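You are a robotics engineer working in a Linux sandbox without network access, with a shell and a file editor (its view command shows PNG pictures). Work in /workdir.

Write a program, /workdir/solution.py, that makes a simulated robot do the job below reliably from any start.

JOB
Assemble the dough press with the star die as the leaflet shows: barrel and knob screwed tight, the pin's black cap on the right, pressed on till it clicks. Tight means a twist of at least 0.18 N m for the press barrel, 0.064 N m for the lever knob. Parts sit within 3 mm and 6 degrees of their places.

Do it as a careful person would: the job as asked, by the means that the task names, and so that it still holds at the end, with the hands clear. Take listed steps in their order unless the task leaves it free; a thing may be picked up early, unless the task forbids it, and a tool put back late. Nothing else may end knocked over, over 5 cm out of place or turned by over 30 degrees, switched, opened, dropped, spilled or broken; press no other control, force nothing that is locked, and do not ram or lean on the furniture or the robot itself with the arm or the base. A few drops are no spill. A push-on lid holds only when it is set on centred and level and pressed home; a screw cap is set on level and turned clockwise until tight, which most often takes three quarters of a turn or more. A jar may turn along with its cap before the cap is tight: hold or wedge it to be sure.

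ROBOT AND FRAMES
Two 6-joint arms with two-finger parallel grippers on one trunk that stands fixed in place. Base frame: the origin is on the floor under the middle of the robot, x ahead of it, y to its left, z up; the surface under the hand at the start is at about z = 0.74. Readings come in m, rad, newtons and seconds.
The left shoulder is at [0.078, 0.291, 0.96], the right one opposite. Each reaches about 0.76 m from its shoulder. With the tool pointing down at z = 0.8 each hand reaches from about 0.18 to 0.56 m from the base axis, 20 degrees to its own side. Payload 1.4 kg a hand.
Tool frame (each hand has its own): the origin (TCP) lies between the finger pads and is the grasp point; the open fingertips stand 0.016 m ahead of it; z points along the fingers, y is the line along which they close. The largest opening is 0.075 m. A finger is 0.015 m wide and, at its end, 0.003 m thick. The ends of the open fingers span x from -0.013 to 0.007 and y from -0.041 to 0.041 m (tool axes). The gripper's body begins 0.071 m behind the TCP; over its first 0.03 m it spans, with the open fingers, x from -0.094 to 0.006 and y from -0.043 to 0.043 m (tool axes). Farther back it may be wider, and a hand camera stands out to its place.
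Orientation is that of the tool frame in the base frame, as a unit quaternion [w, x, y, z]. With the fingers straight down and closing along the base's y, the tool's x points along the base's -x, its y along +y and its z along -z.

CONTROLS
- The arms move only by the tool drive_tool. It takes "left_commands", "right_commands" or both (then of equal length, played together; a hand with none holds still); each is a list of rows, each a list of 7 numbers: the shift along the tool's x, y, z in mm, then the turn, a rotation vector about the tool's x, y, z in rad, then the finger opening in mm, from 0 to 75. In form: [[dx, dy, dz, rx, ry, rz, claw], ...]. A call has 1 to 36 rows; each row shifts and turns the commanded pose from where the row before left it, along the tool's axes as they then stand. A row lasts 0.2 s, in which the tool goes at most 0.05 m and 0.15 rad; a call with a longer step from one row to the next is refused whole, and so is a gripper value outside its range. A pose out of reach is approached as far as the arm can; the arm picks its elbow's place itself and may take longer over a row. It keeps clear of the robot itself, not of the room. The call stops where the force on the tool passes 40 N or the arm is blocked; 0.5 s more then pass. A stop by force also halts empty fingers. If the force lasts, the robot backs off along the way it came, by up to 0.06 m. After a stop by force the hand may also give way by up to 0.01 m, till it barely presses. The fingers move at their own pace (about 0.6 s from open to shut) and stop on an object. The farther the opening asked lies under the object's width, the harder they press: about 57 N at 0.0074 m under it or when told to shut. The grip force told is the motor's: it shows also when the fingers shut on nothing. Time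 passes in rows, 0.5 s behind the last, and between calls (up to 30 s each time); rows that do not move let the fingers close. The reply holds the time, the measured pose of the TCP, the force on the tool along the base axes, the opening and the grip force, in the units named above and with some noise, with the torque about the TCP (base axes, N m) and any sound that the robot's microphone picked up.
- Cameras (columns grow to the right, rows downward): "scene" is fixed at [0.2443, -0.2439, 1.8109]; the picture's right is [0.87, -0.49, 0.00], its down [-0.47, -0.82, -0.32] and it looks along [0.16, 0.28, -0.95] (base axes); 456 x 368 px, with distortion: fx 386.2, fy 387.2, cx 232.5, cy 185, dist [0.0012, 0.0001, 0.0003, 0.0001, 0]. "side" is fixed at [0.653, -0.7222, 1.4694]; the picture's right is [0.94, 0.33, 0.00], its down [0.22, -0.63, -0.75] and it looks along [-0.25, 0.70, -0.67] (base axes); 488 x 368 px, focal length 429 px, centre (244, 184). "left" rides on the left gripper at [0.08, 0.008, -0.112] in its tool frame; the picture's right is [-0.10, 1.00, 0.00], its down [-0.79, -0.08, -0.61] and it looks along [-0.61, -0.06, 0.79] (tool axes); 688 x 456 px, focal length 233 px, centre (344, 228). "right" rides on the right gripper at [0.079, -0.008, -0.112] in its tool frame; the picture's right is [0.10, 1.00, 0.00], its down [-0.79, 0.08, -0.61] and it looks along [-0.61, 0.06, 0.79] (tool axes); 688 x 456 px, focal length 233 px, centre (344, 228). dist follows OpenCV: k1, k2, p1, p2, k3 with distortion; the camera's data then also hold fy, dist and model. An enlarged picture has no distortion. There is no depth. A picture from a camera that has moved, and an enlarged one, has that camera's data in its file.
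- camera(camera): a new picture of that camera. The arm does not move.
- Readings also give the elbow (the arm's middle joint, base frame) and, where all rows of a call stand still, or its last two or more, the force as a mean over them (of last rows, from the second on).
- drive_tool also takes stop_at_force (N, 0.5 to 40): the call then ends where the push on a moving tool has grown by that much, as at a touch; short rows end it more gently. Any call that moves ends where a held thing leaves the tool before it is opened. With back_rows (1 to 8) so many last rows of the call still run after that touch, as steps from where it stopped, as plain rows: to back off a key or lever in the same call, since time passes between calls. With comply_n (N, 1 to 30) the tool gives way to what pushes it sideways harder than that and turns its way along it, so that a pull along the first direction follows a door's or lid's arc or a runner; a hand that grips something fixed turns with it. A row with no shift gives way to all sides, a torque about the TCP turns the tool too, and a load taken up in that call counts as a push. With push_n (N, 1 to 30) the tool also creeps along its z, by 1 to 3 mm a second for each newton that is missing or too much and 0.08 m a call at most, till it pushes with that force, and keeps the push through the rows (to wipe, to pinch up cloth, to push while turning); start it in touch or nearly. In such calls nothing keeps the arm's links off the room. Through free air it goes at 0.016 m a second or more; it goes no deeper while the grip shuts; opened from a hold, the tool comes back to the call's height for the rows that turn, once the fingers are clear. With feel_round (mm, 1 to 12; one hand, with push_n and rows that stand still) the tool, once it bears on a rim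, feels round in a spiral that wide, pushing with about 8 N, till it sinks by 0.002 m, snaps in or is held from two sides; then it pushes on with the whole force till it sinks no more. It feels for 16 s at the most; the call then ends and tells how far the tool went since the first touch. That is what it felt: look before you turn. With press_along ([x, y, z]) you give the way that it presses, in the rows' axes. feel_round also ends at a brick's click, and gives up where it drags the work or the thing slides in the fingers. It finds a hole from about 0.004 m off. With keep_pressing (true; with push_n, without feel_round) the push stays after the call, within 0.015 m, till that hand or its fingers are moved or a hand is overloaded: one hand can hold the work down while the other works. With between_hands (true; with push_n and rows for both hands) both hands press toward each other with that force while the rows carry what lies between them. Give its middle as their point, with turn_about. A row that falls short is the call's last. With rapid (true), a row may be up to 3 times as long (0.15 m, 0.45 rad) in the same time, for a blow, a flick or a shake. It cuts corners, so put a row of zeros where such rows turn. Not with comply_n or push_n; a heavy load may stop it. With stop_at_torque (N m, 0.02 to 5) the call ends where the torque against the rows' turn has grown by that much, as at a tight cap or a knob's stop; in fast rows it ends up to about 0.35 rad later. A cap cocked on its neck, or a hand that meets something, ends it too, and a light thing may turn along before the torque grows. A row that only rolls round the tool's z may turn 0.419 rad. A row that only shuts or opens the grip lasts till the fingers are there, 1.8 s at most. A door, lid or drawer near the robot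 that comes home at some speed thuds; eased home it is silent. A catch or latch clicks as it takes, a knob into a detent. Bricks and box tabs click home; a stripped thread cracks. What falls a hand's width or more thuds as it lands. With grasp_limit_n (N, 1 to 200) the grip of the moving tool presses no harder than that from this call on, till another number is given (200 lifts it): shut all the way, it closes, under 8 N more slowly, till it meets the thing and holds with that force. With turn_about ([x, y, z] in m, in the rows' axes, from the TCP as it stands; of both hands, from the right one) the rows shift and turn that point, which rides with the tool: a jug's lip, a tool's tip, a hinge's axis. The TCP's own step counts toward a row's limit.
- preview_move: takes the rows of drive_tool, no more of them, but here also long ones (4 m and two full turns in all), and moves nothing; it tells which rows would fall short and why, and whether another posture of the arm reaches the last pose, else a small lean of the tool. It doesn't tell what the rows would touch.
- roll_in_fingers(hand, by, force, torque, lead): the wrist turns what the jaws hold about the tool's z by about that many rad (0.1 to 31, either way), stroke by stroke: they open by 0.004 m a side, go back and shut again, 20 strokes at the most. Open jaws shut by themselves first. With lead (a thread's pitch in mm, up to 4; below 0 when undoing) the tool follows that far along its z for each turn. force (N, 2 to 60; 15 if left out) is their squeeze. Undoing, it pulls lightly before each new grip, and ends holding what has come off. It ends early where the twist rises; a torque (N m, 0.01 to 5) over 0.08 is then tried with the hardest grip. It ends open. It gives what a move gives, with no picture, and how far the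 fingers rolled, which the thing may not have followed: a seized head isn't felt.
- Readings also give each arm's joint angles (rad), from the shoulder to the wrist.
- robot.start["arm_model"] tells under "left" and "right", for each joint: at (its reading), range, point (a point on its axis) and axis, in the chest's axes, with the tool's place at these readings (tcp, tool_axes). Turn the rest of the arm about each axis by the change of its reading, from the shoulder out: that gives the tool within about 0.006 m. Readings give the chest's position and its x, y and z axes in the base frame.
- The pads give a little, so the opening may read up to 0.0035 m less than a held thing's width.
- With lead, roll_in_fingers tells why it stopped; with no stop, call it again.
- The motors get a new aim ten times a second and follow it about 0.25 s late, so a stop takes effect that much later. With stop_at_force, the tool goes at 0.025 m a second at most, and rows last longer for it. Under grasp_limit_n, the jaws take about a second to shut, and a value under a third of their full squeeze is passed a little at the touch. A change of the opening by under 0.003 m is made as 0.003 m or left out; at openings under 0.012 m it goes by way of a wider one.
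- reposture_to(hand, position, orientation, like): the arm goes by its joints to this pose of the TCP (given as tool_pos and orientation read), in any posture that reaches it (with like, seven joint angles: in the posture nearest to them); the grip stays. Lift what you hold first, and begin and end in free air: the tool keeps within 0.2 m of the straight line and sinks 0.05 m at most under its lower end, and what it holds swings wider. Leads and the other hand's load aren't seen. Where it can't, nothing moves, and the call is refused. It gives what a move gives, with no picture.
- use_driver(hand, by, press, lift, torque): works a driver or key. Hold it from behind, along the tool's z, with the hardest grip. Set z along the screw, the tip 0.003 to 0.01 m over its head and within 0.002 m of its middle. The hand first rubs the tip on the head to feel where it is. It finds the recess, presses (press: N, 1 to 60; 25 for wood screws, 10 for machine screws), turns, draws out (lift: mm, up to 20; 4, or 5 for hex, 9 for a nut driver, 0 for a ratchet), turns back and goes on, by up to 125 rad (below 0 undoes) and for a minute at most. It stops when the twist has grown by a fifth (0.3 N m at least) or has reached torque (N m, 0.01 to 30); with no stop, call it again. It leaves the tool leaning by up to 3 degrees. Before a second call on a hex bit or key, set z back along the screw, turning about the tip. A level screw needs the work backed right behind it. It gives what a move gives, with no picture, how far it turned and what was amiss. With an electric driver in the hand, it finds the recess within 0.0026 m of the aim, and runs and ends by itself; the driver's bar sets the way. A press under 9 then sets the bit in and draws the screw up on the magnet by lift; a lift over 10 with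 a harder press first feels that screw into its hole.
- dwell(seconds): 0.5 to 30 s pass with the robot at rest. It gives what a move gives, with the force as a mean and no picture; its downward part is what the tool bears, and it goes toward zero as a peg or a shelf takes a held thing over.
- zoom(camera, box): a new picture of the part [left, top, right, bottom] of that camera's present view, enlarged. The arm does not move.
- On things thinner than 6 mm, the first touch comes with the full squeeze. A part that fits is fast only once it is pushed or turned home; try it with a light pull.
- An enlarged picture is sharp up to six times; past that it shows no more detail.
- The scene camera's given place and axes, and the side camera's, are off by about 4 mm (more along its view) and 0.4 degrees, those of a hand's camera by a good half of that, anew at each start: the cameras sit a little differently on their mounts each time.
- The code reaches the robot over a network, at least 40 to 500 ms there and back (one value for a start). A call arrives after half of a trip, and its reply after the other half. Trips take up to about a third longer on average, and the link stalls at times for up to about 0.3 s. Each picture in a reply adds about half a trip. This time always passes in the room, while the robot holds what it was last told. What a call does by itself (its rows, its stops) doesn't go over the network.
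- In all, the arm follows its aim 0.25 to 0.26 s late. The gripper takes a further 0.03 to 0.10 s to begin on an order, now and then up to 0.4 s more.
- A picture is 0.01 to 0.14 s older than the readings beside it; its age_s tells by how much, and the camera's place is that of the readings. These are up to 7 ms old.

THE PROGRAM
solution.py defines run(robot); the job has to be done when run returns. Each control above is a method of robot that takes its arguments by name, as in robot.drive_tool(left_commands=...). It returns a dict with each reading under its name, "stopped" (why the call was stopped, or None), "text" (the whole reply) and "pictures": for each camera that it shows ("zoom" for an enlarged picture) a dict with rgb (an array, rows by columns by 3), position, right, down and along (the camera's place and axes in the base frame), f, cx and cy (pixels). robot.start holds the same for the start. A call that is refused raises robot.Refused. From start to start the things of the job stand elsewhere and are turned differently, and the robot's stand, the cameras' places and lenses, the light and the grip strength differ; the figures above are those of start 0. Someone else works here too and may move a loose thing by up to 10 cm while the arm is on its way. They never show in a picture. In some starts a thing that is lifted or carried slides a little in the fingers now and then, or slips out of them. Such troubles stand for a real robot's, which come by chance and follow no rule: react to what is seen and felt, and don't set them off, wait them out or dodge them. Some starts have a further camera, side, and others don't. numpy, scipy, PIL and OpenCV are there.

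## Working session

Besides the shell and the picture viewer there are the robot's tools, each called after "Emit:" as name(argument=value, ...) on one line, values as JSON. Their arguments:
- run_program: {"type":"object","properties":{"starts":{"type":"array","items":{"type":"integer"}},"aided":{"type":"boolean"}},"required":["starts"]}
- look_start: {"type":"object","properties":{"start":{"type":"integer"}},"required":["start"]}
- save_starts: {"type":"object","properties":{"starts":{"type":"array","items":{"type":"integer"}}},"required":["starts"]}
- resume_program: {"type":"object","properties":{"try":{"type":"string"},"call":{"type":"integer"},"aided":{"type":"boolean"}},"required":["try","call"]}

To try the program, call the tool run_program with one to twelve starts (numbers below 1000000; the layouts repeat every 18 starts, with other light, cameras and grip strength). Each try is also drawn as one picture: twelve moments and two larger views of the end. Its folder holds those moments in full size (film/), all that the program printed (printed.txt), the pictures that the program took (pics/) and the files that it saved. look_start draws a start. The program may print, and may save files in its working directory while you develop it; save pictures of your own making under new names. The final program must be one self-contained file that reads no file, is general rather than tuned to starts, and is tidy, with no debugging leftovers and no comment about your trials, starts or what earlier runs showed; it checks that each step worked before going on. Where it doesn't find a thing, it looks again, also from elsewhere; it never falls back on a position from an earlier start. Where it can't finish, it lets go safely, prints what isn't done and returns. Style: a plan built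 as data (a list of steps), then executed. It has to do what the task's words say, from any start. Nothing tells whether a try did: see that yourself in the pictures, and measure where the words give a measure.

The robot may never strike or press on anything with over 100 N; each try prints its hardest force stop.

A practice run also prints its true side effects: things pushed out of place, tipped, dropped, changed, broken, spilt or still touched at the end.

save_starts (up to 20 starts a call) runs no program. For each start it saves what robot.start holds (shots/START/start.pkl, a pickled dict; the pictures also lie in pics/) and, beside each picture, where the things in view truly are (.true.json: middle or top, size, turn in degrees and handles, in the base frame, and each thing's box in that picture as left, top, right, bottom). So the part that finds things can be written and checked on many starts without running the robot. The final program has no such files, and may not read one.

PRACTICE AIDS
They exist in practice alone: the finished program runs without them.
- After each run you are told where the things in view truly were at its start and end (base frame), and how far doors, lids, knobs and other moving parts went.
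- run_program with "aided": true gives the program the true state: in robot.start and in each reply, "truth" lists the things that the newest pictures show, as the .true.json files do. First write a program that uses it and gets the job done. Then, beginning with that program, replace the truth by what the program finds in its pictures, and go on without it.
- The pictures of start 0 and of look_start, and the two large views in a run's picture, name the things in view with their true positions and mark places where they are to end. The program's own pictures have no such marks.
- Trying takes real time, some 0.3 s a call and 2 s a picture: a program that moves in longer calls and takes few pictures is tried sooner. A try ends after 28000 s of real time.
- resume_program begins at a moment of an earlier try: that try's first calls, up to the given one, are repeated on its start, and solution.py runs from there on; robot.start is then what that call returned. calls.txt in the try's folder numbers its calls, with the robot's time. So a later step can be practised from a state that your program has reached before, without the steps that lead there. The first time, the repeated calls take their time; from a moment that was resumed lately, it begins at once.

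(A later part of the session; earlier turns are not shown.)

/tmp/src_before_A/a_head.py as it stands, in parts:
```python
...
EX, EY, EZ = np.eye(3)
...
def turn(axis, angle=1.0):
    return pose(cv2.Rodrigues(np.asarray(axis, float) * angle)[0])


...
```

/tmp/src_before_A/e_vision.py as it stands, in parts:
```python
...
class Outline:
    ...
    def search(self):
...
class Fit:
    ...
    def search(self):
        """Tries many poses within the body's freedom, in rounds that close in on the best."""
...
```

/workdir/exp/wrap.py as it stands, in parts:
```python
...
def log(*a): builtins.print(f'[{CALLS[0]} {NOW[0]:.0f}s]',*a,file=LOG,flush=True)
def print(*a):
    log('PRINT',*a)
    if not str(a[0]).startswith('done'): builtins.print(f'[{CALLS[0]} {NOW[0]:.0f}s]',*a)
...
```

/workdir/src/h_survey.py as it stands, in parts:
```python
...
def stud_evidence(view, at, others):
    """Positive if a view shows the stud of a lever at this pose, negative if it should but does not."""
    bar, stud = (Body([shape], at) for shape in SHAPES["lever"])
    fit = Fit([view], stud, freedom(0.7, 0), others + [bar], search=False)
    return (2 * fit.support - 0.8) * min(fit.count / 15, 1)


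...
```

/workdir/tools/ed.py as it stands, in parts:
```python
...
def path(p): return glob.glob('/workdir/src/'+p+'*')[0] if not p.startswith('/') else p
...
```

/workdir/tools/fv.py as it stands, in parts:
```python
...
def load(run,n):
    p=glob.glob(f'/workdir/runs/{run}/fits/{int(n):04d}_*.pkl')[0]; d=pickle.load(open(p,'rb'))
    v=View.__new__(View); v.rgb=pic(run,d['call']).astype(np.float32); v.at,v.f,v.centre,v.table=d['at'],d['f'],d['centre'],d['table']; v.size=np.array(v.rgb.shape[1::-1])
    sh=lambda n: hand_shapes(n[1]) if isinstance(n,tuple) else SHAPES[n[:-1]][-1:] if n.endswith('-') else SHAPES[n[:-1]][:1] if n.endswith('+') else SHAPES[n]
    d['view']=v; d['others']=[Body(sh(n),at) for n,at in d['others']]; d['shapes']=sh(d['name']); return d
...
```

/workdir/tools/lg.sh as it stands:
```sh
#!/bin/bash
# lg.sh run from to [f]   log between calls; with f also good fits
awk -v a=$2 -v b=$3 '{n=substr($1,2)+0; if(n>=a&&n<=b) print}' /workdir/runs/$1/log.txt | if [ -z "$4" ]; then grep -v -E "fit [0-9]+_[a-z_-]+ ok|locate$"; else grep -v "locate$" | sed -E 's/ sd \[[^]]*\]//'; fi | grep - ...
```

```bash
cd /workdir; cat src/h_survey.py; grep -n -E "lever" runs/039_start8/log.txt | sed -E 's/ sd \[[^]]*\]//; s/ +/ /g' | cut -c1-170 | head -50
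```

```text
# ---------------------------------------------------------------- finding things

GRID = np.stack(np.meshgrid(np.arange(150.0, 901, 5), np.arange(-480.0, 481, 5), [TABLE_Z], indexing="ij"), -1)[:, :, 0]


def on_grid(values, places):
    """The values of the grid's cells at some places, or 0 beyond it."""
    cells = ((places[..., :2] - GRID[0, 0, :2])[..., ::-1] / 5).astype(np.float32)
    found = cv2.remap(values.astype(np.float32), cells.reshape(len(cells), -1, 2), None, cv2.INTER_LINEAR)
    return found.reshape(places.shape[:-1])


def disc(radius):
    return cv2.getStructuringElement(cv2.MORPH_ELLIPSE, (2 * radius + 1,) * 2)


class Backdrop:
    """The boards that lean back behind the work: for each y of the grid, the x at which they meet the table."""

    def __init__(self):
        self.foot = np.full(GRID.shape[1], GRID[-1, 0, 0])

    def beyond(self, points):
        return points[..., 0] - np.interp(points[..., 1], GRID[0, :, 1], self.foot)

    def gaps(self, balls):
        return np.minimum(0.82 * (0.7 * (balls[:, 2] - TABLE_Z) - self.beyond(balls)) - balls[:, 3], ROOMY)


class Scan:
    """A whole view from one camera, in which things are sought."""

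    def __init__(self, cell, arm=None):
        self.cell, self.arm = cell, arm
        self.view = cell.look(arm) if arm else cell.picture("scene")
        self.features = self.view.features(cv2.GaussianBlur(self.view.rgb, (0, 0), 0.6))
        self.open = np.ones(self.features.shape[:2], np.uint8)
        for hider in (other for other in cell.arms.values() if other is not arm):
            balls = hider.balls(hider.joints, load=hider.load)[0]
            depths = (balls[:, :3] - self.view.eye) @ self.view.at[:3, 2]
            for pixel, radius, depth in zip(self.view.pixels(balls[:, :3]), balls[:, 3], depths):
                if depth > 60:
                    cv2.circle(self.open, tuple(pixel.astype(int).tolist()), int(self.view.f[0] * (radius + 10) / depth), 0, -1)
        if arm:
            self.open[self.covered([Body(hand_shapes(arm.gap), arm.tool)], 4)] = 0
        self.bare, self.within = self.table_top()

    def covered(self, bodies, margin, paints=PAINTS):
        """The pixels that those shapes of some bodies cover which have one of these paints."""
        mask = np.zeros_like(self.open)
        for body, shape in ((body, shape) for body in bodies for shape in body.shapes if shape.paint in paints):
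            points = carry(body.at, shape.balls()[:, :3] if isinstance(shape, Turned) else shape.corners)
            cv2.fillConvexPoly(mask, cv2.convexHull(self.view.pixels(points).clip(-3000, 3000).round().astype(np.int32)), 1)
        return cv2.dilate(mask, disc(margin)) > 0

    def like(self, paint):
        return likeness(self.features, PAINT_VALUES[PAINT_INDEX[paint]], 0.55).astype(np.float32)

    def from_above(self, image):
        return cv2.remap(image.astype(np.float32), self.view.pixels(GRID).astype(np.float32), None, cv2.INTER_LINEAR) > 0.5

    def table_top(self):
        """The cells of the grid that show bare table, and those that lie within its edges."""
        red, blue, light = np.moveaxis(self.features, -1, 0)
        bare = self.from_above((blue - red > -0.14) & (np.maximum(np.abs(red), np.abs(blue)) < 0.22) & (light > -0.7) & (self.open > 0))
        count, labels, stats, _ = cv2.connectedComponentsWithStats(cv2.erode(bare.astype(np.uint8), disc(3)))
        points = np.argwhere((labels > 0) & (stats[labels, cv2.CC_STAT_AREA] > 300))[:, ::-1]
        within = np.zeros(bare.shape, np.uint8)
        if len(points):
            cv2.fillConvexPoly(within, cv2.convexHull(points.astype(np.int32)), 1)
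        return bare, cv2.dilate(within, disc(2)) > 0

    def map_backdrop(self):
        shown = self.from_above(self.open * ~self.covered(self.cell.bodies(), 2))
        pale = self.from_above(self.like("white")) & ~self.bare & shown & (GRID[..., 0] > 560) & (GRID[..., 1] < 300)
        board = cv2.morphologyEx(cv2.morphologyEx(pale.astype(np.uint8), cv2.MORPH_OPEN, disc(1)), cv2.MORPH_CLOSE, disc(2))
        count, labels, stats, _ = cv2.connectedComponentsWithStats(board)
        board = (stats[labels, cv2.CC_STAT_AREA] > 500) & (labels > 0)
        foot = np.where(board, GRID[..., 0], GRID[-1, 0, 0]).min(0)
        self.cell.backdrop.foot = minimum_filter1d(median_filter(foot, 15), 17) - 3

    def map_clutter(self):
        """Takes whatever else stands on the table for a prism as high as the parts are."""
        cell = self.cell
        shown = self.from_above(self.open * ~self.covered(cell.bodies(), 3))
        occupied = shown & self.within & ~self.bare & (cell.backdrop.beyond(GRID) < -10)
        count, labels = cv2.connectedComponents(cv2.morphologyEx(occupied.astype(np.uint8), cv2.MORPH_OPEN, disc(3)))
        outlines = [GRID[cv2.dilate((labels == label).astype(np.uint8), disc(2)) > 0] for label in range(1, count)]
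        cell.clutter = [Body([Convex("white", np.r_[points, points + 66 * EZ])], np.eye(4))
                        for points in (points[ConvexHull(points[:, :2]).vertices] for points in outlines)]
        edged = np.pad(self.within.astype(np.uint8), 1)
        cell.inland = np.maximum(cell.inland, 5 * cv2.distanceTransform(edged, cv2.DIST_L2, 5)[1:-1, 1:-1])

    def patches(self, name, like):
        """The pixels in the middle of the likeliest patches of a thing's paint."""
        size = np.ptp(telltale(name).corners, axis=0)[:2].prod() ** 0.5
        blur = max(0.3 * size * self.view.f[0] / (self.view.eye[2] - TABLE_Z), 1.0)
        heap = cv2.GaussianBlur(like, (0, 0), blur) - 0.7 * cv2.GaussianBlur(like, (0, 0), 2.5 * blur)
        peaks = np.argwhere((heap == cv2.dilate(heap, disc(int(2 * blur)))) & (heap > max(0.06, 0.3 * heap.max())))
        return peaks[np.argsort(-heap[tuple(peaks.T)])[:4], ::-1]

    def match(self, body, paint, like, others):
        """Slides a body over the table to where its paint best covers a patch; returns how well, and the pose."""
        pixels = self.view.pixels(body.corners())
        middle, step = (pixels.min(0) + pixels.max(0)) / 2, max(np.ptp(pixels, axis=0).max() / 30, 0.7)
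        grid = middle + step * np.stack(np.meshgrid(*[np.arange(-32, 33)] * 2), -1)
        _, number, paints = self.view.cast([body] + others, grid[14:-14, 14:-14].reshape(-1, 2))
        mask = ((number >= 0) & (number < len(body.shapes)) & (paints == PAINT_INDEX[paint])).reshape(37, 37).astype(np.float32)
        patch = cv2.remap(like, grid.astype(np.float32), None, cv2.INTER_LINEAR)
        merits = cv2.matchTemplate(patch, 1.8 * mask - 0.8 * cv2.dilate(mask, disc(3)), cv2.TM_CCORR) / max(mask.sum(), 20)
        best = np.array(np.unravel_index(merits.argmax(), merits.shape))[::-1] - 14
        a, b = self.view.at_height([middle, middle + step * best], body.corners()[:, 2].mean())
        return merits.max(), shift(*b - a) @ body.at

    def support(self, pixel, height):
        """The pose of the spot, on the table or on the stand's base, under a point that is seen at some height."""
        x, y, _ = place = self.view.at_height(pixel, TABLE_Z + BASE_TOP + height)
        if self.cell.knows("stand") and (np.abs(carry(invert(self.cell.stand), place)[:2]) < BASE_HALF).all():
            return on_table(x, y) @ shift(z=BASE_TOP)
        return on_table(*self.view.at_height(pixel, TABLE_Z + height)[:2])

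    def guesses(self, name):
        """Poses that a thing may have, the likeliest first."""
        cell, paint = self.cell, telltale(name).paint
        others = cell.bodies([name] + ([] if cell.knows("stand") else ["stand", *cell.mounted]))
        alike = [other for other, value in PAINTS.items() if likeness(np.array(value), PAINT_VALUES[PAINT_INDEX[paint]]) > 0.2]
        like = self.like(paint) * self.open * ~self.covered(others, 1, alike)
        places = self.view.at_height(np.stack(np.meshgrid(*map(np.arange, self.view.size)), -1), TABLE_Z + 15)
        like *= on_grid((self.within | (cell.inland > 0)).astype(np.float32), places) * (cell.backdrop.beyond(places) < 5)
        pixels, found = self.patches(name, like), []
        if name == "block" and "pin" in cell.loose:
            pixels = np.r_[pixels, [self.view.pixels(carry(cell.loose["pin"], (0, 0, 17)))]]
        for pixel, rest in itertools.product(pixels, RESTS[name] + TOPPLED.get(name, []) * (name in cell.familiar)):
            middle = middle_of(name, rest)
            spot = self.support(pixel, middle[2])
            yaws = [0] if is_round(name, rest) else np.arange(0, 90 if name == "block" else 360, 15) * DEG
            tried = [self.match(showing(name, spot @ turn(EZ, yaw) @ shift(*-middle[:2]) @ rest), paint, like, others) for yaw in yaws]
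            merits = np.array([merit for merit, _ in tried])
            found += [tried[i] for i in np.flatnonzero(merits == maximum_filter1d(merits, 7, mode="wrap"))]
        mirages = [at for seen, at in cell.mirages if seen == name and not self.arm]
        found = [(merit, at) for merit, at in found if not any(is_near(name, at, mirage) for mirage in mirages)]
        least = max([0.2] + [0.6 * merit for merit, _ in found])
        return [at for merit, at in sorted(found, key=lambda pair: -pair[0])[:14] if merit > least]

    def locate(self, name):
        """The pose of a thing, made out in enlarged views of its likeliest places, or None."""
        cell, best, view = self.cell, None, None
        riders = cell.mounted if name == "stand" else {}
        for at in self.guesses(name):
            body = showing(name, at)
            if view is None or not view.inside(view.pixels(body.corners())).all():
                view = cell.look(self.arm, [body], 30) if self.arm else cell.picture("scene", self.view, around([body], 30), 5.0)
            others = cell.hiding([name, *riders]) + [Body(SHAPES[rider], at @ seat) for rider, seat in riders.items()]
            fit = Fit([view], body, on_its_support(body, 4.0, 6.0), others)
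            if fit.good and fit.merit > 0.42 and (best is None or fit.merit > best.merit):
                best = fit
        return best and best.at

    def presence(self, name):
        """From 0 to 1: how well a loose thing still shows in its place; 1 if that place is hidden."""
        body = showing(name, self.cell.loose[name])
        if not self.view.inside(self.view.pixels(body.corners().mean(0))) or not self.open[self.covered([body], 0)].all():
            return 1.0
        cover, shown = self.view.cover(body, self.cell.bodies([name]))
        return cover if shown > 0.6 else 1.0

    def update(self, wary=False):
        """Seeks whatever is unknown or has left its place; if wary, also what may have shifted."""
        cell = self.cell
        for name, presence in [(name, self.presence(name)) for name in cell.loose]:
            if presence < 0.2:
                del cell.loose[name]
            elif wary and presence < 0.7 and (at := self.locate(name)) is not None and not is_near(name, at, cell.loose[name]):
                cell.loose[name] = at
                cell.unsure.add(name)
        for name in RESTS:
            at = None if cell.knows(name) or (cell.lost_stand and name != "stand") else self.locate(name)
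            if at is not None and name == "stand":
                cell.calibration.set_stand(at, 5.0 if self.arm or cell.calibration.learned else 1.0)
                cell.lost_stand = False
            elif at is not None:
                cell.loose[name] = at
                (cell.unsure if name in cell.familiar else cell.familiar).add(name)


def middle_of(name, at):
    return carry(at, telltale(name).corners.mean(0))


def is_near(name, a, b):
    return np.linalg.norm(middle_of(name, a) - middle_of(name, b)) < 14


def viewpoints(cell, arm, target, distances=(110, 150, 200)):
    """Free tool poses from which a hand's camera sees a place, and their postures."""
    heading = np.arctan2(target[1] - 300 * SIDES[arm.hand], target[0] - 60)
    tools = np.array([shift(*target) @ down(heading + yaw * DEG, pitch * DEG, lean * DEG) @ shift(20, 0, -distance)
                      for yaw, pitch, lean, distance in itertools.product(range(-45, 46, 15), range(0, 51, 10), (-20, 0, 20), distances)])
    joints = arm.joints_for(tools)
    tools = tools[(joint_room(joints) > 0.15) & (np.abs(np.nan_to_num(joints[:, 5])) < 1.3)]
    if len(tools):
        tools = tools[np.minimum(*cell.clearance(arm, arm.joints_for(tools), later=True)) > 24]
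    return tools, arm.joints_for(tools)


LOOKOUTS = [(380, 60), (400, 260), (560, 130)]


def overview(cell, wary=False):
    """Takes in the scene camera's view, with the hands out of its way."""
    for arm in sorted(cell.arms.values(), key=lambda arm: not arm.part):
        with suppress(Trouble):
            cell.rest(arm, PARKED if arm.part else TUCKED)
    scan = Scan(cell)
    if not cell.inland.any():
        scan.map_backdrop()
    scan.update(wary)
    if cell.knows("stand") and not any(arm.part for arm in cell.arms.values()):
        scan.map_backdrop()
        scan.map_clutter()


def survey(cell, wanted):
    """Finds everything with the scene camera; the hands' cameras go on to seek those wanted things that it misses."""
    overview(cell, wary=True)
    for (x, y), arm in itertools.product(LOOKOUTS, cell.arms.values()):
        if arm.part or all(map(cell.knows, wanted)):
            continue
        tools, joints = viewpoints(cell, arm, (x, y * SIDES[arm.hand], TABLE_Z + 90), (170, 220))
        high = tools[:, 2, 3] > TABLE_Z + POST_TOP + 40
        if high.any():
            cell.travel(arm, tools[high][np.argmax(joint_room(joints[high]) + cell.random.normal(0, 0.1, high.sum()))])
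            Scan(cell, arm).update()
            overview(cell)
    missing = [name for name in wanted if not cell.knows(name)]
    if missing:
        cell.mirages.clear()
        raise Trouble("not found: " + ", ".join(missing))


HOLES = {"cap": [UPRIGHT], "knob": [UPRIGHT], "barrel": [],
         "lever": [shift(8 * side, 72, 11) @ turn(EY, -90 * DEG * side) for side in (1, -1)]}


def hole_evidence(view, at, others):
    """Positive if a view shows a dark hole that leads along a pose's z, negative if it should but does not."""
    facing = at[:3, 2] @ unit(at[:3, 3] - view.eye)
    hole, rim = (view.pixels(carry(at, np.concatenate([along_circle(r, 1.0)[0] for r in radii]))) for radii in ((1.5, 2.7), (7,)))
    if facing < 0.2 or not view.inside(rim).all() or view.cast(others, hole)[0].min() < np.linalg.norm(at[:3, 3] - view.eye):
        return 0.0
    inner, outer = (colour_features(view.sample(pixels[None])[0])[:, 2] for pixels in (hole, rim))
    return (np.clip((np.percentile(outer, 30) - inner.mean()) / 0.2, 0, 2) - 0.7) * min(2 * facing, 1)


def stud_evidence(view, at, others):
    """Positive if a view shows the stud of a lever at this pose, negative if it should but does not."""
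    bar, stud = (Body([shape], at) for shape in SHAPES["lever"])
    fit = Fit([view], stud, freedom(0.7, 0), others + [bar], search=False)
    return (2 * fit.support - 0.8) * min(fit.count / 15, 1)


def rate_poses(cell, view, name, poses, likeliest):
    """Marks for the poses that a loose part may have; the view's own offset is found with the likeliest."""
    body, others = Body(SHAPES[name], likeliest), cell.hiding([name])
    offset = shift(*middle_of(name, Fit([view], body, on_its_support(body, 6.0, 2.0), others).at) - middle_of(name, likeliest))
    bodies = [Body(SHAPES[name], offset @ at) for at in poses]
    fits = [Fit([view], body, on_its_support(body, 3.0, 4.0), others, search=False) for body in bodies]
    return np.array([fit.support + 0.3 * sum(hole_evidence(view, fit.at @ hole, others) for hole in HOLES[name])
                     + 0.3 * (name == "lever" and stud_evidence(view, fit.at, others)) for fit in fits])


def examine(cell, name):
    """Makes out from several sides how a part lies that may have toppled."""
    found, rests = cell.loose[name], RESTS[name] + TOPPLED[name]
    spot, middle = found @ invert(nearest_rest(name, found)), middle_of(name, found)
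    turnings = 30 if name in ("cap", "knob") else 2
    poses = [spot @ turn(EZ, 2 * np.pi * i / turnings) @ rest for rest in rests for i in range(1 if is_round(name, rest) else turnings)]
    marks, sights = 0.1 * (np.arange(len(poses)) == 0), [EZ]
    for _ in range(4):
        choices = [(arm, tool) for arm in cell.arms.values() if not arm.part for tool in viewpoints(cell, arm, middle, (70, 110))[0]]
        if not choices:
            raise Trouble(f"no way to look at the {name}")
        ways = unit([(tool @ arm.mount)[:3, 3] - middle for arm, tool in choices])
        index = np.argmax(cdist(ways, sights).min(1) + np.abs(ways @ found[:3, 2]) + cell.random.normal(0, 0.03, len(ways)))
        cell.travel(*choices[index])
        sights.append(ways[index])
        marks = marks + rate_poses(cell, cell.look(choices[index][0], [Body(SHAPES[name], found)], 25), name, poses, found)
        found = poses[marks.argmax()]
    cell.loose[name] = found
    if found[2, 2] > 0.99:
        cell.unsure.discard(name)
18:[15 8s] fit 0017_lever ok sup 0.67 cov 0.65 n 275 f 1982 moved [0.6 1.4 0. 0. 0. 3. ] locate
19:[15 8s] fit 0018_lever ok sup 0.79 cov 0.67 n 281 f 1982 moved [ 0. -0.5 0. 0. 0. 3.1] locate
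38:[37 47s] fit 0030_lever ok sup 0.63 cov 0.59 n 263 f 1946 moved [ 0. 0.6 -2.6 3.2 -0. 0. ] locate
39:[37 47s] fit 0031_lever ok sup 0.64 cov 0.60 n 270 f 1946 moved [ 0. 0.7 2.6 3.3 -0. 0. ] locate
40:[37 47s] fit 0032_lever ok sup 0.64 cov 0.59 n 261 f 1946 moved [ 0. -0.6 2.6 -3.2 0. 0. ] locate
41:[37 47s] fit 0033_lever ok sup 0.63 cov 0.59 n 263 f 1946 moved [ 0. -3. -2.2 3.2 -0. 0. ] locate
42:[37 47s] fit 0034_lever ok sup 0.62 cov 0.60 n 272 f 1946 moved [ 0. -0.6 -2.6 -3.2 0. 0. ] locate
43:[37 47s] fit 0035_lever ok sup 0.64 cov 0.59 n 261 f 1946 moved [ 0. -4.3 2.2 -3.2 0. 0. ] locate
44:[37 47s] fit 0036_lever ok sup 0.64 cov 0.60 n 270 f 1946 moved [0. 4.3 2.2 3.3 0. 0. ] locate
45:[37 47s] fit 0037_lever ok sup 0.62 cov 0.60 n 272 f 1946 moved [ 0. 3. -2.2 -3.2 0. 0. ] locate
46:[37 47s] fit 0038_lever ok sup 0.76 cov 0.67 n 275 f 1946 moved [0.7 0.7 0. 0. 0. 3.2] locate
47:[37 47s] fit 0039_lever ok sup 0.81 cov 0.79 n 269 f 1946 moved [-0.7 -0.1 0. 0. 0. 3.2] locate
48:[37 47s] fit 0040_lever ok sup 0.80 cov 0.79 n 269 f 1946 moved [-1.2 -1.9 0. 0. 0. 3.2] locate
49:[37 47s] fit 0041_lever ok sup 0.76 cov 0.67 n 275 f 1946 moved [1.1 2.5 0. 0. 0. 3.2] locate
203:[284 462s] STEP 9 lay the lever in the slot cpu 26
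204:[285 462s] plan_haul lever .. -> <lever left hold 10 mark 0.68 rest None> 
205:[287 466s] fit 0112_lever ok sup 0.90 cov 0.58 n 485 f 452 moved [ 0.3 -2.3 0.1 -0. 0.3 -0.6] sight
206:[291 471s] fit 0113_lever ok sup 0.91 cov 0.56 n 542 f 378 moved [-0.8 -0.4 -0.5 -0.3 -0.3 0.2] sight
207:[294 475s] fit 0114_lever ok sup 0.73 cov 0.58 n 403 f 423 moved [ 1.6 0.4 -2.6 -1.4 -1.3 -0.5] see_load
208:[295 475s] fit 0115_lever ok sup 0.77 cov 0.58 n 356 f 375 moved [ 1.7 0.6 -2.7 -1.4 -1.4 -0.5] see_load
209:[295 475s] pick <lever left hold 10 mark 0.68 rest None> -> None 
211:[299 486s] fit 0117_lever ok sup 0.79 cov 0.56 n 402 f 428 moved [-0.9 -1.5 3.1 0.8 -0.4 0.2] see_load
213:[304 491s] fit 0119_lever ok sup 0.80 cov 0.56 n 398 f 418 moved [ 0. 0.1 -0. 0. 0. -0. ] see_load
218:[309 498s] fit 0121_lever ok sup 0.75 cov 0.55 n 396 f 420 moved [ 0. 0.1 0.3 0.2 0. -0. ] see_load
223:[317 508s] fit 0123_lever ok sup 0.86 cov 0.57 n 338 f 452 moved [-0.3 0.5 -0.1 -0.1 0.3 -0.3] see_mounted
224:[317 508s] inspect lever left .. -> (left, [-0.3 0.5 -0.1 -0.1 0.3 -0.3]) 
225:[317 508s] true stand [ 456. -1. -104.] believed [ 447.36 -8.67 -104.32] piston [ 0.7 -7. 130. ] lever [ -0.5 6.1 184. ]
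226:[317 508s] PRINT done: lay the lever in the slot
278:[392 644s] STEP 9 lay the lever in the slot cpu 32
281:[395 648s] fit 0152_lever ok sup 0.86 cov 0.57 n 461 f 697 moved [ 1.6 -1. 0.3 -0.3 0. 0.8] see_mounted
282:[395 648s] inspect lever None .. -> (right, [ 1.3 -0.5 0.2 -0.4 0.3 0.4]) 
284:[403 664s] nudge lever 4.00 -> right 
286:[405 664s] fit 0155_lever ok sup 0.87 cov 0.61 n 448 f 699 moved [ 0.2 1.4 -0.5 0.2 0.8 -0. ] see_mounted
287:[405 664s] inspect lever right .. -> (right, [ 0.2 1.4 -0.5 0.2 0.8 -0. ]) 
288:[405 664s] true stand [ 456. -1. -104.] believed [ 448.64 -11.07 -104.65] piston [ 1. -8. 130.] lever [ 0.7 5.3 184. ]
289:[405 664s] PRINT done: lay the lever in the slot
336:[468 779s] STEP 9 lay the lever in the slot cpu 38
339:[471 783s] fit 0182_lever ok sup 0.88 cov 0.56 n 453 f 699 moved [ 0.2 -0.3 0.7 -0.4 -0.3 0.2] see_mounted
340:[471 783s] inspect lever None .. -> (right, [ 0.4 1. 0.1 -0.2 0.5 0.1]) 
342:[479 799s] nudge lever 4.00 -> right 
344:[481 799s] fit 0185_lever ok sup 0.87 cov 0.61 n 450 f 699 moved [ 0.4 1.3 -0.7 0.2 0.8 -0.1] see_mounted
345:[481 799s] inspect lever right .. -> (right, [ 0.4 1.3 -0.7 0.2 0.8 -0.1]) 
346:[481 799s] true stand [ 456. -1. -105.] believed [ 448.41 -11.02 -104.86] piston [ 0.8 -7. 130. ] lever [ 1.6 5.6 184. ]
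347:[481 799s] PRINT done: lay the lever in the slot
392:[543 915s] STEP 9 lay the lever in the slot cpu 44
395:[546 919s] fit 0210_lever ok sup 0.87 cov 0.57 n 455 f 699 moved [ 1.1 -1.4 0.7 -0.5 -0.4 0.2] see_mounted
396:[546 919s] inspect lever None .. -> (right, [ 1.6 -0. -0. -0.2 0.4 0.1]) 
398:[554 935s] nudge lever 4.00 -> right 
400:[556 935s] fit 0213_lever ok sup 0.87 cov 0.61 n 439 f 699 moved [-0.1 1.7 -0.6 0.4 0.7 -0.2] see_mounted
401:[556 935s] inspect lever right .. -> (right, [-0.1 1.7 -0.6 0.4 0.7 -0.2]) 
```

```bash
cd /workdir; cat tools/fv.py tools/refit.py | head -70; tools/py fv.py 039_start8 3 0.7 18 39 38 112 113 123
```

```text
# fv.py run cols scale fitnumbers/callnumbers(c123)... -> view/a.png
from bp import *
import sys
def load(run,n):
    p=glob.glob(f'/workdir/runs/{run}/fits/{int(n):04d}_*.pkl')[0]; d=pickle.load(open(p,'rb'))
    v=View.__new__(View); v.rgb=pic(run,d['call']).astype(np.float32); v.at,v.f,v.centre,v.table=d['at'],d['f'],d['centre'],d['table']; v.size=np.array(v.rgb.shape[1::-1])
    sh=lambda n: hand_shapes(n[1]) if isinstance(n,tuple) else SHAPES[n[:-1]][-1:] if n.endswith('-') else SHAPES[n[:-1]][:1] if n.endswith('+') else SHAPES[n]
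    d['view']=v; d['others']=[Body(sh(n),at) for n,at in d['others']]; d['shapes']=sh(d['name']); return d
def pic(run,call):
    files=sorted((f for f in glob.glob(f'/workdir/runs/{run}/pics/*.png') if '/000_' not in f),key=lambda f:int(f.split('/')[-1].split('_')[0]))
    calls=[int(l.split()[0]) for l in open(f'/workdir/runs/{run}/calls.txt') if l.split()[-1] in('zoom','camera')]
    calls=calls[len(calls)-len(files):]
    return np.array(Image.open(files[calls.index(call)]).convert('RGB'))
if __name__=='__main__':
    run=sys.argv[1]; ims=[]; k=float(sys.argv[3])
    for a in sys.argv[4:]:
        if '_' in a: run=a; continue
        if a[0]=='c': im=pic(run,int(a[1:]))
        else: d=load(run,a); im=draw(d['view'],[Body(d['shapes'],d['result'])],d['others'],1)
        im=cv2.resize(im,None,fx=k,fy=k,interpolation=cv2.INTER_AREA); cv2.putText(im,a,(3,14),0,0.5,(255,255,0),1); ims.append(im)
    sheet(ims,int(sys.argv[2]))
from bp import *
import sys,time
ims=[]
for p in sys.argv[2:]:
    d=loadfit(p); v=d['view']; t=time.time(); f=Fit([v],Body(SHAPES[d['name']],d['guess']),d['modes'],d['others'])
    print(p[-24:],f'sup {f.support:.2f} cov {f.cover:.2f} shown {f.shown:.2f} n {f.count}',v6(step_between(d['result'],f.at)).round(1),f'{time.time()-t:.2f}s')
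    im=draw(v,[Body(f.shapes,f.at)],d['others'],1,crop=25); ims.append(im)
c=int(sys.argv[1])
if c: sheet(ims,c,cell=(1500//c,1000//c))
```

View /workdir/view/a.png

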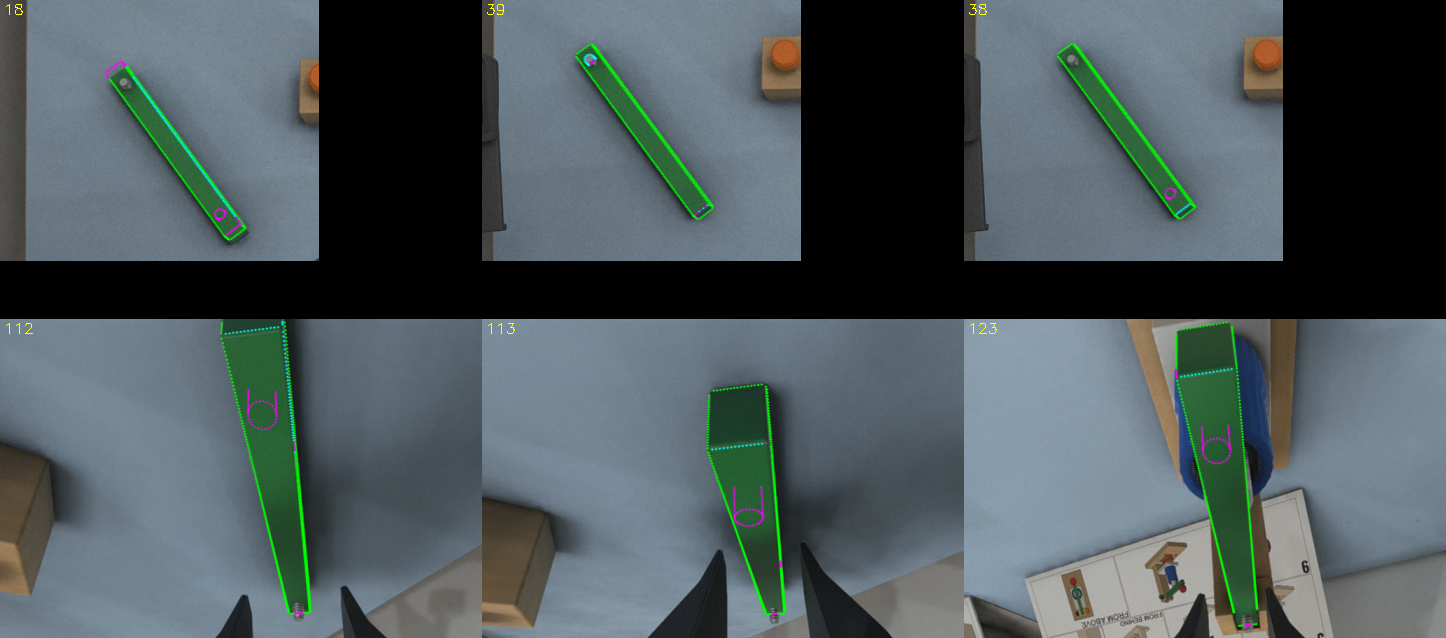

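```bash
cd /workdir; cat > tools/t30.py <<'E'
from fv import *
import re
for run in sorted(glob.glob('/workdir/runs/03[0-9]_start*')):
    r=run.split('/')[-1]; out=[]
    if not os.path.exists(run+'/log.txt'): continue
    for line in open(run+'/log.txt'):
        m=re.search(r'fit (\d+)_lever ok .* (sight|see_load|see_mounted|locate)$',line.strip())
        if m and len(out)<7 and m[2] in('sight','see_load') :
            try: d=load(r,m[1])
            except Exception as e: continue
            a,b=(stud_evidence(d['view'],d['result']@turn(EZ,t),d['others']) for t in(0,np.pi))
            out.append(f'{m[2][-4:]} {a:.1f}/{b:.1f}')
    if out: print(r,' | '.join(out))
E
sed -i '1a import os' tools/t30.py; tools/py t30.py
```

```text
030_start0 ight 1.0/-0.7 | ight 0.2/-0.3 | ight 0.2/0.0 | load 0.3/-0.1 | load 0.3/-0.7 | load 0.3/-0.8 | load 0.3/-0.8
030_start2 ight 0.0/-0.5 | ight 0.2/-0.0 | load 0.1/-0.2 | load 0.6/-0.2 | ight 0.2/-0.5 | ight 0.4/-0.7 | ight 0.3/-0.7
030_start5 ight 0.9/-0.8 | ight 0.3/-0.7 | load 0.6/-0.7 | load 0.8/-0.7 | ight 0.5/-0.7 | ight 0.7/-0.6 | ight 0.5/-0.6
030_start7 ight 0.7/-0.8 | ight 0.7/-0.7 | load 0.4/-0.7 | load 0.9/-0.7 | ight 0.6/-0.8 | ight 0.9/-0.4 | ight 0.5/-0.5
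031_start1 ight 0.1/-0.8 | ight 0.5/-0.7 | load 0.5/-0.8 | load 0.6/-0.7 | ight 0.6/-0.7 | ight -0.2/-0.5 | ight 0.1/-0.7
031_start3 ight 0.4/-0.7 | ight 0.6/-0.8 | load 0.2/-0.8 | load 0.1/-0.7 | ight 0.8/-0.8 | ight 1.0/0.2 | ight 0.2/-0.3
031_start6 ight 0.4/-0.7 | ight 0.2/-0.1 | load 0.1/-0.8 | load 0.1/-0.3 | load 0.2/-0.2 | load 0.2/-0.5 | load 0.2/-0.1
031_start8 ight -0.7/-0.8 | ight -0.6/-0.7 | ight -0.7/-0.8 | load 0.1/-0.8 | load 0.6/-0.8 | ight 0.7/-0.8 | ight 0.5/0.1
032_start10 ight 0.7/-0.8 | ight 0.7/-0.8 | load 0.7/-0.8 | ight 0.5/-0.0 | ight 0.8/-0.8 | load 0.9/-0.8 | load 1.1/-0.7
032_start11 ight 0.7/-0.6 | ight 0.2/-0.7 | load 0.2/-0.8 | load 0.2/0.3 | load 0.1/0.4 | load 0.2/0.1 | load 0.2/-0.0
032_start8 ight -0.8/0.6 | ight -0.7/0.2 | load -0.7/0.2 | load -0.6/0.2 | load -0.7/-0.1 | load -0.6/0.1 | load -0.6/0.1
032_start9 ight 0.8/-0.7 | ight 0.4/-0.7 | ight 0.3/-0.7 | load 0.6/-0.7 | load 0.4/-0.7 | ight 0.8/-0.6 | ight 0.5/-0.6
033_start0 ight -0.2/-0.8 | ight -0.1/0.0 | load 0.2/-0.5
033_start11 ight 0.4/-0.4 | ight 0.2/-0.8
033_start2 ight -0.1/-0.6 | ight 0.5/-0.4 | load 0.6/-0.6
033_start5 ight 0.8/-0.8 | ight 0.7/-0.8 | load 0.6/-0.8
033_start7 ight 0.6/-0.7 | ight 0.7/-0.7 | ight 0.5/-0.7 | load 0.5/-0.7
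033_start9 ight 0.3/-0.4 | ight 0.3/-0.7 | ight 0.4/-0.7 | load 0.5/-0.7 | load 0.5/-0.7 | ight 0.6/-0.6 | ight 0.4/-0.6
035_start10 ight 0.6/-0.8 | ight 0.6/-0.8 | load 0.8/-0.8 | load 0.1/-0.7 | ight 0.5/-0.7 | ight 0.4/-0.8 | ight 0.3/-0.7
035_start12 ight 0.1/-0.8 | ight 0.2/-0.7 | load 0.5/-0.8 | load 1.0/-0.8 | ight 0.5/-0.8 | ight 0.0/-0.6 | ight -0.0/-0.3
035_start16 ight 0.3/-0.8 | ight 0.2/-0.7 | load 0.1/-0.6 | load 0.1/0.1 | load 0.1/0.4 | load 0.1/0.1 | load 0.1/-0.8
036_start15 ight 0.4/-0.8 | ight 0.7/-0.8 | load 0.6/-0.8 | ight -0.0/0.1 | ight -0.0/0.3 | ight -0.0/0.3 | ight -0.0/0.5
037_start2 ight -0.0/-0.5 | ight 0.1/-0.0 | load 0.2/-0.0 | load 0.6/-0.2 | ight 0.2/-0.6 | ight 0.4/-0.4 | ight 0.3/0.0
038_start13 ight -0.8/-0.8 | ight 0.6/-0.8 | load 1.0/-0.8 | load 0.8/-0.4 | ight 0.3/-0.7 | ight 0.4/-0.8 | ight 0.2/-0.6
038_start14 ight 0.6/-0.8 | ight 0.2/-0.5 | load 0.1/-0.7 | load 0.0/-0.6 | ight 0.6/-0.8 | ight 0.7/-0.8 | ight 0.6/-0.6
038_start17 ight 0.3/-0.6 | ight 0.5/-0.8 | load 0.5/-0.7 | load 0.9/-0.8 | ight 0.8/-0.5 | ight -0.0/-0.8 | load 0.5/-0.8
038_start4 ight 0.3/-0.7 | ight 0.7/-0.7 | load 0.7/-0.8 | load 0.7/-0.7 | ight 0.5/-0.7 | ight -0.1/-0.5 | ight -0.2/-0.4
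039_start15 ight 0.7/-0.8 | ight 0.7/-0.8 | load 0.6/-0.8 | load 0.5/-0.8 | ight 0.8/-0.8 | ight 0.8/-0.3 | ight 0.4/0.0
039_start2 ight 0.0/-0.5 | ight 0.2/-0.0 | load 0.1/-0.2 | load 0.6/-0.2 | ight 0.1/-0.6 | ight 0.5/-0.3 | ight 0.3/0.0
039_start5 ight 0.8/-0.7 | ight 0.7/-0.7 | load 0.6/-0.8 | load 1.0/-0.7 | ight 0.5/-0.7 | ight 0.8/-0.5 | ight 0.5/-0.7
039_start8 ight -0.8/0.7 | ight -0.8/0.6 | load -0.7/0.6 | load -0.7/0.7 | load -0.8/0.3 | load -0.7/0.6 | load -0.7/0.5
```

```bash
cd /workdir; tools/lg.sh 039_start8 700 840 | grep -v -E "slide|wiggle" | head -60; grep "TRUE-MOVE" runs/039_start8/log.txt | grep -E "noodle|block|tub|box"; grep -h ARR runs/039*/moves.txt | awk '{a[$3]=a[$3]" "$4} END{for(k in a) print k, a[k]}' | python3 -c "
import sys,numpy as np
for l in sys.stdin:
    k,*v=l.split(); v=np.array(v,float); print(k,len(v),np.percentile(v,[50,90,99,100]))"
```

```text
[704 1209s] TROUBLE the pin does not go through advance_pin<insert_pin
[704 1209s] PRINT trouble with 'push the pin in from the left': the pin does not go through
[712 1230s] survey .. 
[712 1230s] STEP 9 lay the lever in the slot cpu 58
[713 1234s] look_from [0.4 -27.7 187.] (-1, -0.50, 1) -> right 
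[715 1234s] inspect lever None .. -> (right, [0.4 0.7 0.1 -0.1 0.5 0.1]) 
[723 1249s] nudge lever 4.00 -> right 
[725 1249s] inspect lever right .. -> (right, [0. 1.7 -0.6 0.4 0.7 -0.2]) 
[725 1249s] true stand [455. -2. -105.] believed [446.9 -11.06 -105.55] piston [0.8 -7. 130.] lever [0.6 5.3 184.]
[725 1249s] STEP 10 push the pin in from the left cpu 59
[725 1249s] plan_haul pin .. -> <pin left hold 8 mark 0.06 rest None> 
[735 1278s] hold_post -> right 
[740 1287s] fit 0279_stand BAD sup 0.80 cov 0.00 n 69 f 233 moved [-0.3 -0.1 -0.7 -0.2 0. -0.1] sd [0.8 1. 0.3 0.2 0.2 0.4] sight
[741 1287s] fit 0280_stand BAD sup 0.79 cov 0.00 n 68 f 233 moved [-1.1 0.2 -0.7 -0.2 0. -0.6] sd [1.4 2.1 0.4 0.2 0.3 0.9] sight
[741 1287s] TROUBLE the stand is not where it was see_stand<align<line_up<advance_pin<insert_pin
[741 1287s] PRINT trouble with 'push the pin in from the left': the stand is not where it was
[751 1310s] survey .. 
[751 1310s] STEP 10 push the pin in from the left cpu 63
[751 1310s] plan_haul pin .. -> <pin left hold 8 mark 0.06 rest None> 
[758 1331s] hold_post -> right 
[803 1405s] TROUBLE the pin does not go through advance_pin<insert_pin
[803 1405s] PRINT trouble with 'push the pin in from the left': the pin does not go through
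[811 1425s] survey .. 
[811 1425s] STEP 9 lay the lever in the slot cpu 68
[812 1429s] LAG right off 2 [-4. -21. 49. -27. -17. 13.] [[-10.0, -14.0, 22.0, 0.0, 3.0, -8.0], [2.0, 13.0, 7.0, 8.0, 5.0, 2.0]] travel
[812 1429s] look_from [0.2 -27.5 186.8] (-1, -0.50, 1) -> right 
[814 1429s] inspect lever None .. -> (right, [0.4 1.1 0.2 -0.1 0.6 0.1]) 
[817 1437s] LAG right off 1 [-6. -9. 46. -21. -13. -2.] [[-10.0, -14.0, 22.0, 0.0, 3.0, -8.0], [2.0, 13.0, 7.0, 8.0, 5.0, 2.0]] glide
[821 1443s] nudge lever 4.00 -> right 
[823 1443s] inspect lever right .. -> (right, [0.2 1.6 -0.6 0.3 0.7 -0.1]) 
[823 1443s] true stand [454. -2. -105.] believed [445.66 -11.15 -105.7] piston [0.8 -7. 130.] lever [0.4 6.3 184.]
[825 1447s] plan_haul pin 
[825 1447s] plan_haul pin -> <pin left hold 8 mark 0.54 rest (array([401., -338., 743.]), 60)> 
[832 1488s] LAG left off 38 [-4. 25. 25. 53. 2. 36.] [[-0.0, 0.0, -9.0, 2.0, 0.0, 3.0], [3.0, 11.0, 7.0, 6.0, 7.0, 4.0]] glide
[833 1488s] TROUBLE the left arm did not get where it was sent check_arrival<ca<move<glide<settle<put_down<set_aside<give_up
[833 1488s] PRINT while letting go: the left arm did not get where it was sent
[833 1488s] PRINT not done: push the pin in from the left; press the cap on from the right till it clicks; set the knob on the stud; screw the knob tight; centre the lever; push the pin's he
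[59 84s]   TRUE-MOVE noodle die 5 mm to [ 278. -203.  751.] tilt 21
[65 94s]   TRUE-MOVE noodle die 14 mm to [ 271. -189.  747.] tilt 0
travel 166 [2.3  4.55 7.4  9.  ]
screw_tight 91 [1.5  3.2  4.28 5.  ]
settle 68 [2.    4.76  6.966 7.1  ]
rest 66 [2.5  4.8  6.46 7.5 ]
glide 439 [ 1.7   3.52  6.7  38.3 ]
```

```bash
cd /workdir; tools/lg.sh 039_start8 36 75 | head -30; sed -n '/^5[4-9] \|^6[0-5] /p' runs/039_start8/moves.txt | cut -c1-150; tail -8 runs/039_start8/moves.txt | cut -c1-150
```

```text
[40 47s] survey .. 
[40 47s] true stand [415. 34. -86.] believed [406.7 26.03 -86.19]
[40 47s] STEP 3 set the stand where both hands reach it cpu 5
[44 47s] plan_haul barrel -> <barrel right hold 15 mark 0.49 rest (array([257., -237., 768.]), 93)> 
[54 70s] pick <barrel right hold 15 mark 0.49 rest (array([257., -237., 768.]), 93)> 
[59 84s] TRUE-MOVE noodle die 5 mm to [278. -203. 751.] tilt 21
[60 86s] LAG right off 7 [2. 28. 19. -42. 10. 10.] [[1.0, -2.0, 2.0, -1.0, -2.0, 0.0], [5.0, 15.0, 10.0, 9.0, 6.0, 3.0]] glide
[61 88s] LAG right off 7 [-4. 31. 20. -46. 14. 10.] [[0.0, -0.0, 4.0, -3.0, 1.0, 2.0], [3.0, 17.0, 11.0, 10.0, 6.0, 5.0]] glide
[62 89s] LAG right off 7 [-1. 34. 21. -50. 17. 9.] [[-0.0, 2.0, 5.0, -5.0, 2.0, 3.0], [3.0, 19.0, 12.0, 12.0, 7.0, 6.0]] glide
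[65 94s] TRUE-MOVE press barrel 13 mm to [302. -228. 766.] tilt 93
[65 94s] TRUE-MOVE noodle die 14 mm to [271. -189. 747.] tilt 0
[66 96s] TRUE-MOVE press barrel 4 mm to [300. -224. 766.] tilt 93
[67 96s] put_down <barrel right hold 15 mark 0.49 rest (array([257., -237., 768.]), 93)> 
55 {} right n36 claw 0 pos [ 318.7 -208.9  814.9] F [ 1.   1.  -0.7] T [0.02 0.02 0.01] gap 48.2 grip 27.7
56 {} right n2 claw 0 pos [ 309.1 -211.5  814.3] F [ 0.6  0.2 -0.7] T [ 0.   -0.03  0.03] gap 48.2 grip 27.6
58 {} right n4 claw 0 pos [ 309.1 -211.5  784.3] F [ 0.5  0.5 -1.1] T [-0.03  0.   -0.03] gap 48.2 grip 28.1
59 {} right n7 claw 0 pos [ 308.9 -216.   778.5] F [-0.3  0.7  6. ] T [0.02 0.1  0.01] gap 48.2 grip 27.9
60 {} right n5 claw 0 pos [ 307.8 -214.4  777.9] F [ 0.7 -1.6  7.4] T [ 0.01  0.17 -0.02] gap 48.2 grip 28.0
61 {} right n5 claw 0 pos [ 307.7 -215.2  777.8] F [ 0.1 -0.6  8.1] T [0.   0.17 0.02] gap 48.2 grip 28.0
62 {} right n5 claw 0 pos [ 307.2 -215.3  777.5] F [0.9 0.1 8.1] T [0.05 0.19 0.05] gap 48.2 grip 28.0
63 {} right n8 claw 0 pos [ 308.2 -214.7  774.5] F [ 0.5  0.2 11.9] T [0.07 0.25 0.03] gap 48.2 grip 27.3
64 {} right n3 claw 0 pos [ 307.9 -214.8  775.3] F [ 0.2 -0.4  2.5] T [ 0.04  0.08 -0.03] gap 48.2 grip 27.9
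65 {} right n1 claw 64 pos [ 308.3 -214.7  775.2] F [0.8 0.3 0.4] T [-0.03  0.02  0.  ] gap 64.3 grip 0.0
ARR 826 rest 5.9
827 {} left n36 claw 0 pos [ 464.2 -150.6 1098.2] F [-1.   1.3 -0.2] T [ 0.06  0.02 -0.01] gap 20.4 grip 57.3
828 {} left n20 claw 0 pos [ 424.1 -248.4  775.7] F [0.3 1.1 0.9] T [ 0.06  0.04 -0.03] gap 20.4 grip 56.8
ARR 828 travel 2.2
830 {} left n36 claw 0 pos [ 422.1 -261.7  767.6] F [-0.4  1.   0.9] T [ 0.02  0.07 -0.02] gap 20.4 grip 56.9
831 {} left n36 claw 0 pos [ 428.4 -282.   795.1] F [-0.5  3.7  4.8] T [-0.03  0.53 -0.32] gap 20.4 grip 57.1
832 {} left n9 claw 0 pos [ 428.6 -286.3  800.4] F [-0.7  4.2  4.3] T [-0.16  0.47 -0.28] gap 20.4 grip 56.9
ARR 832 glide 38.3
```

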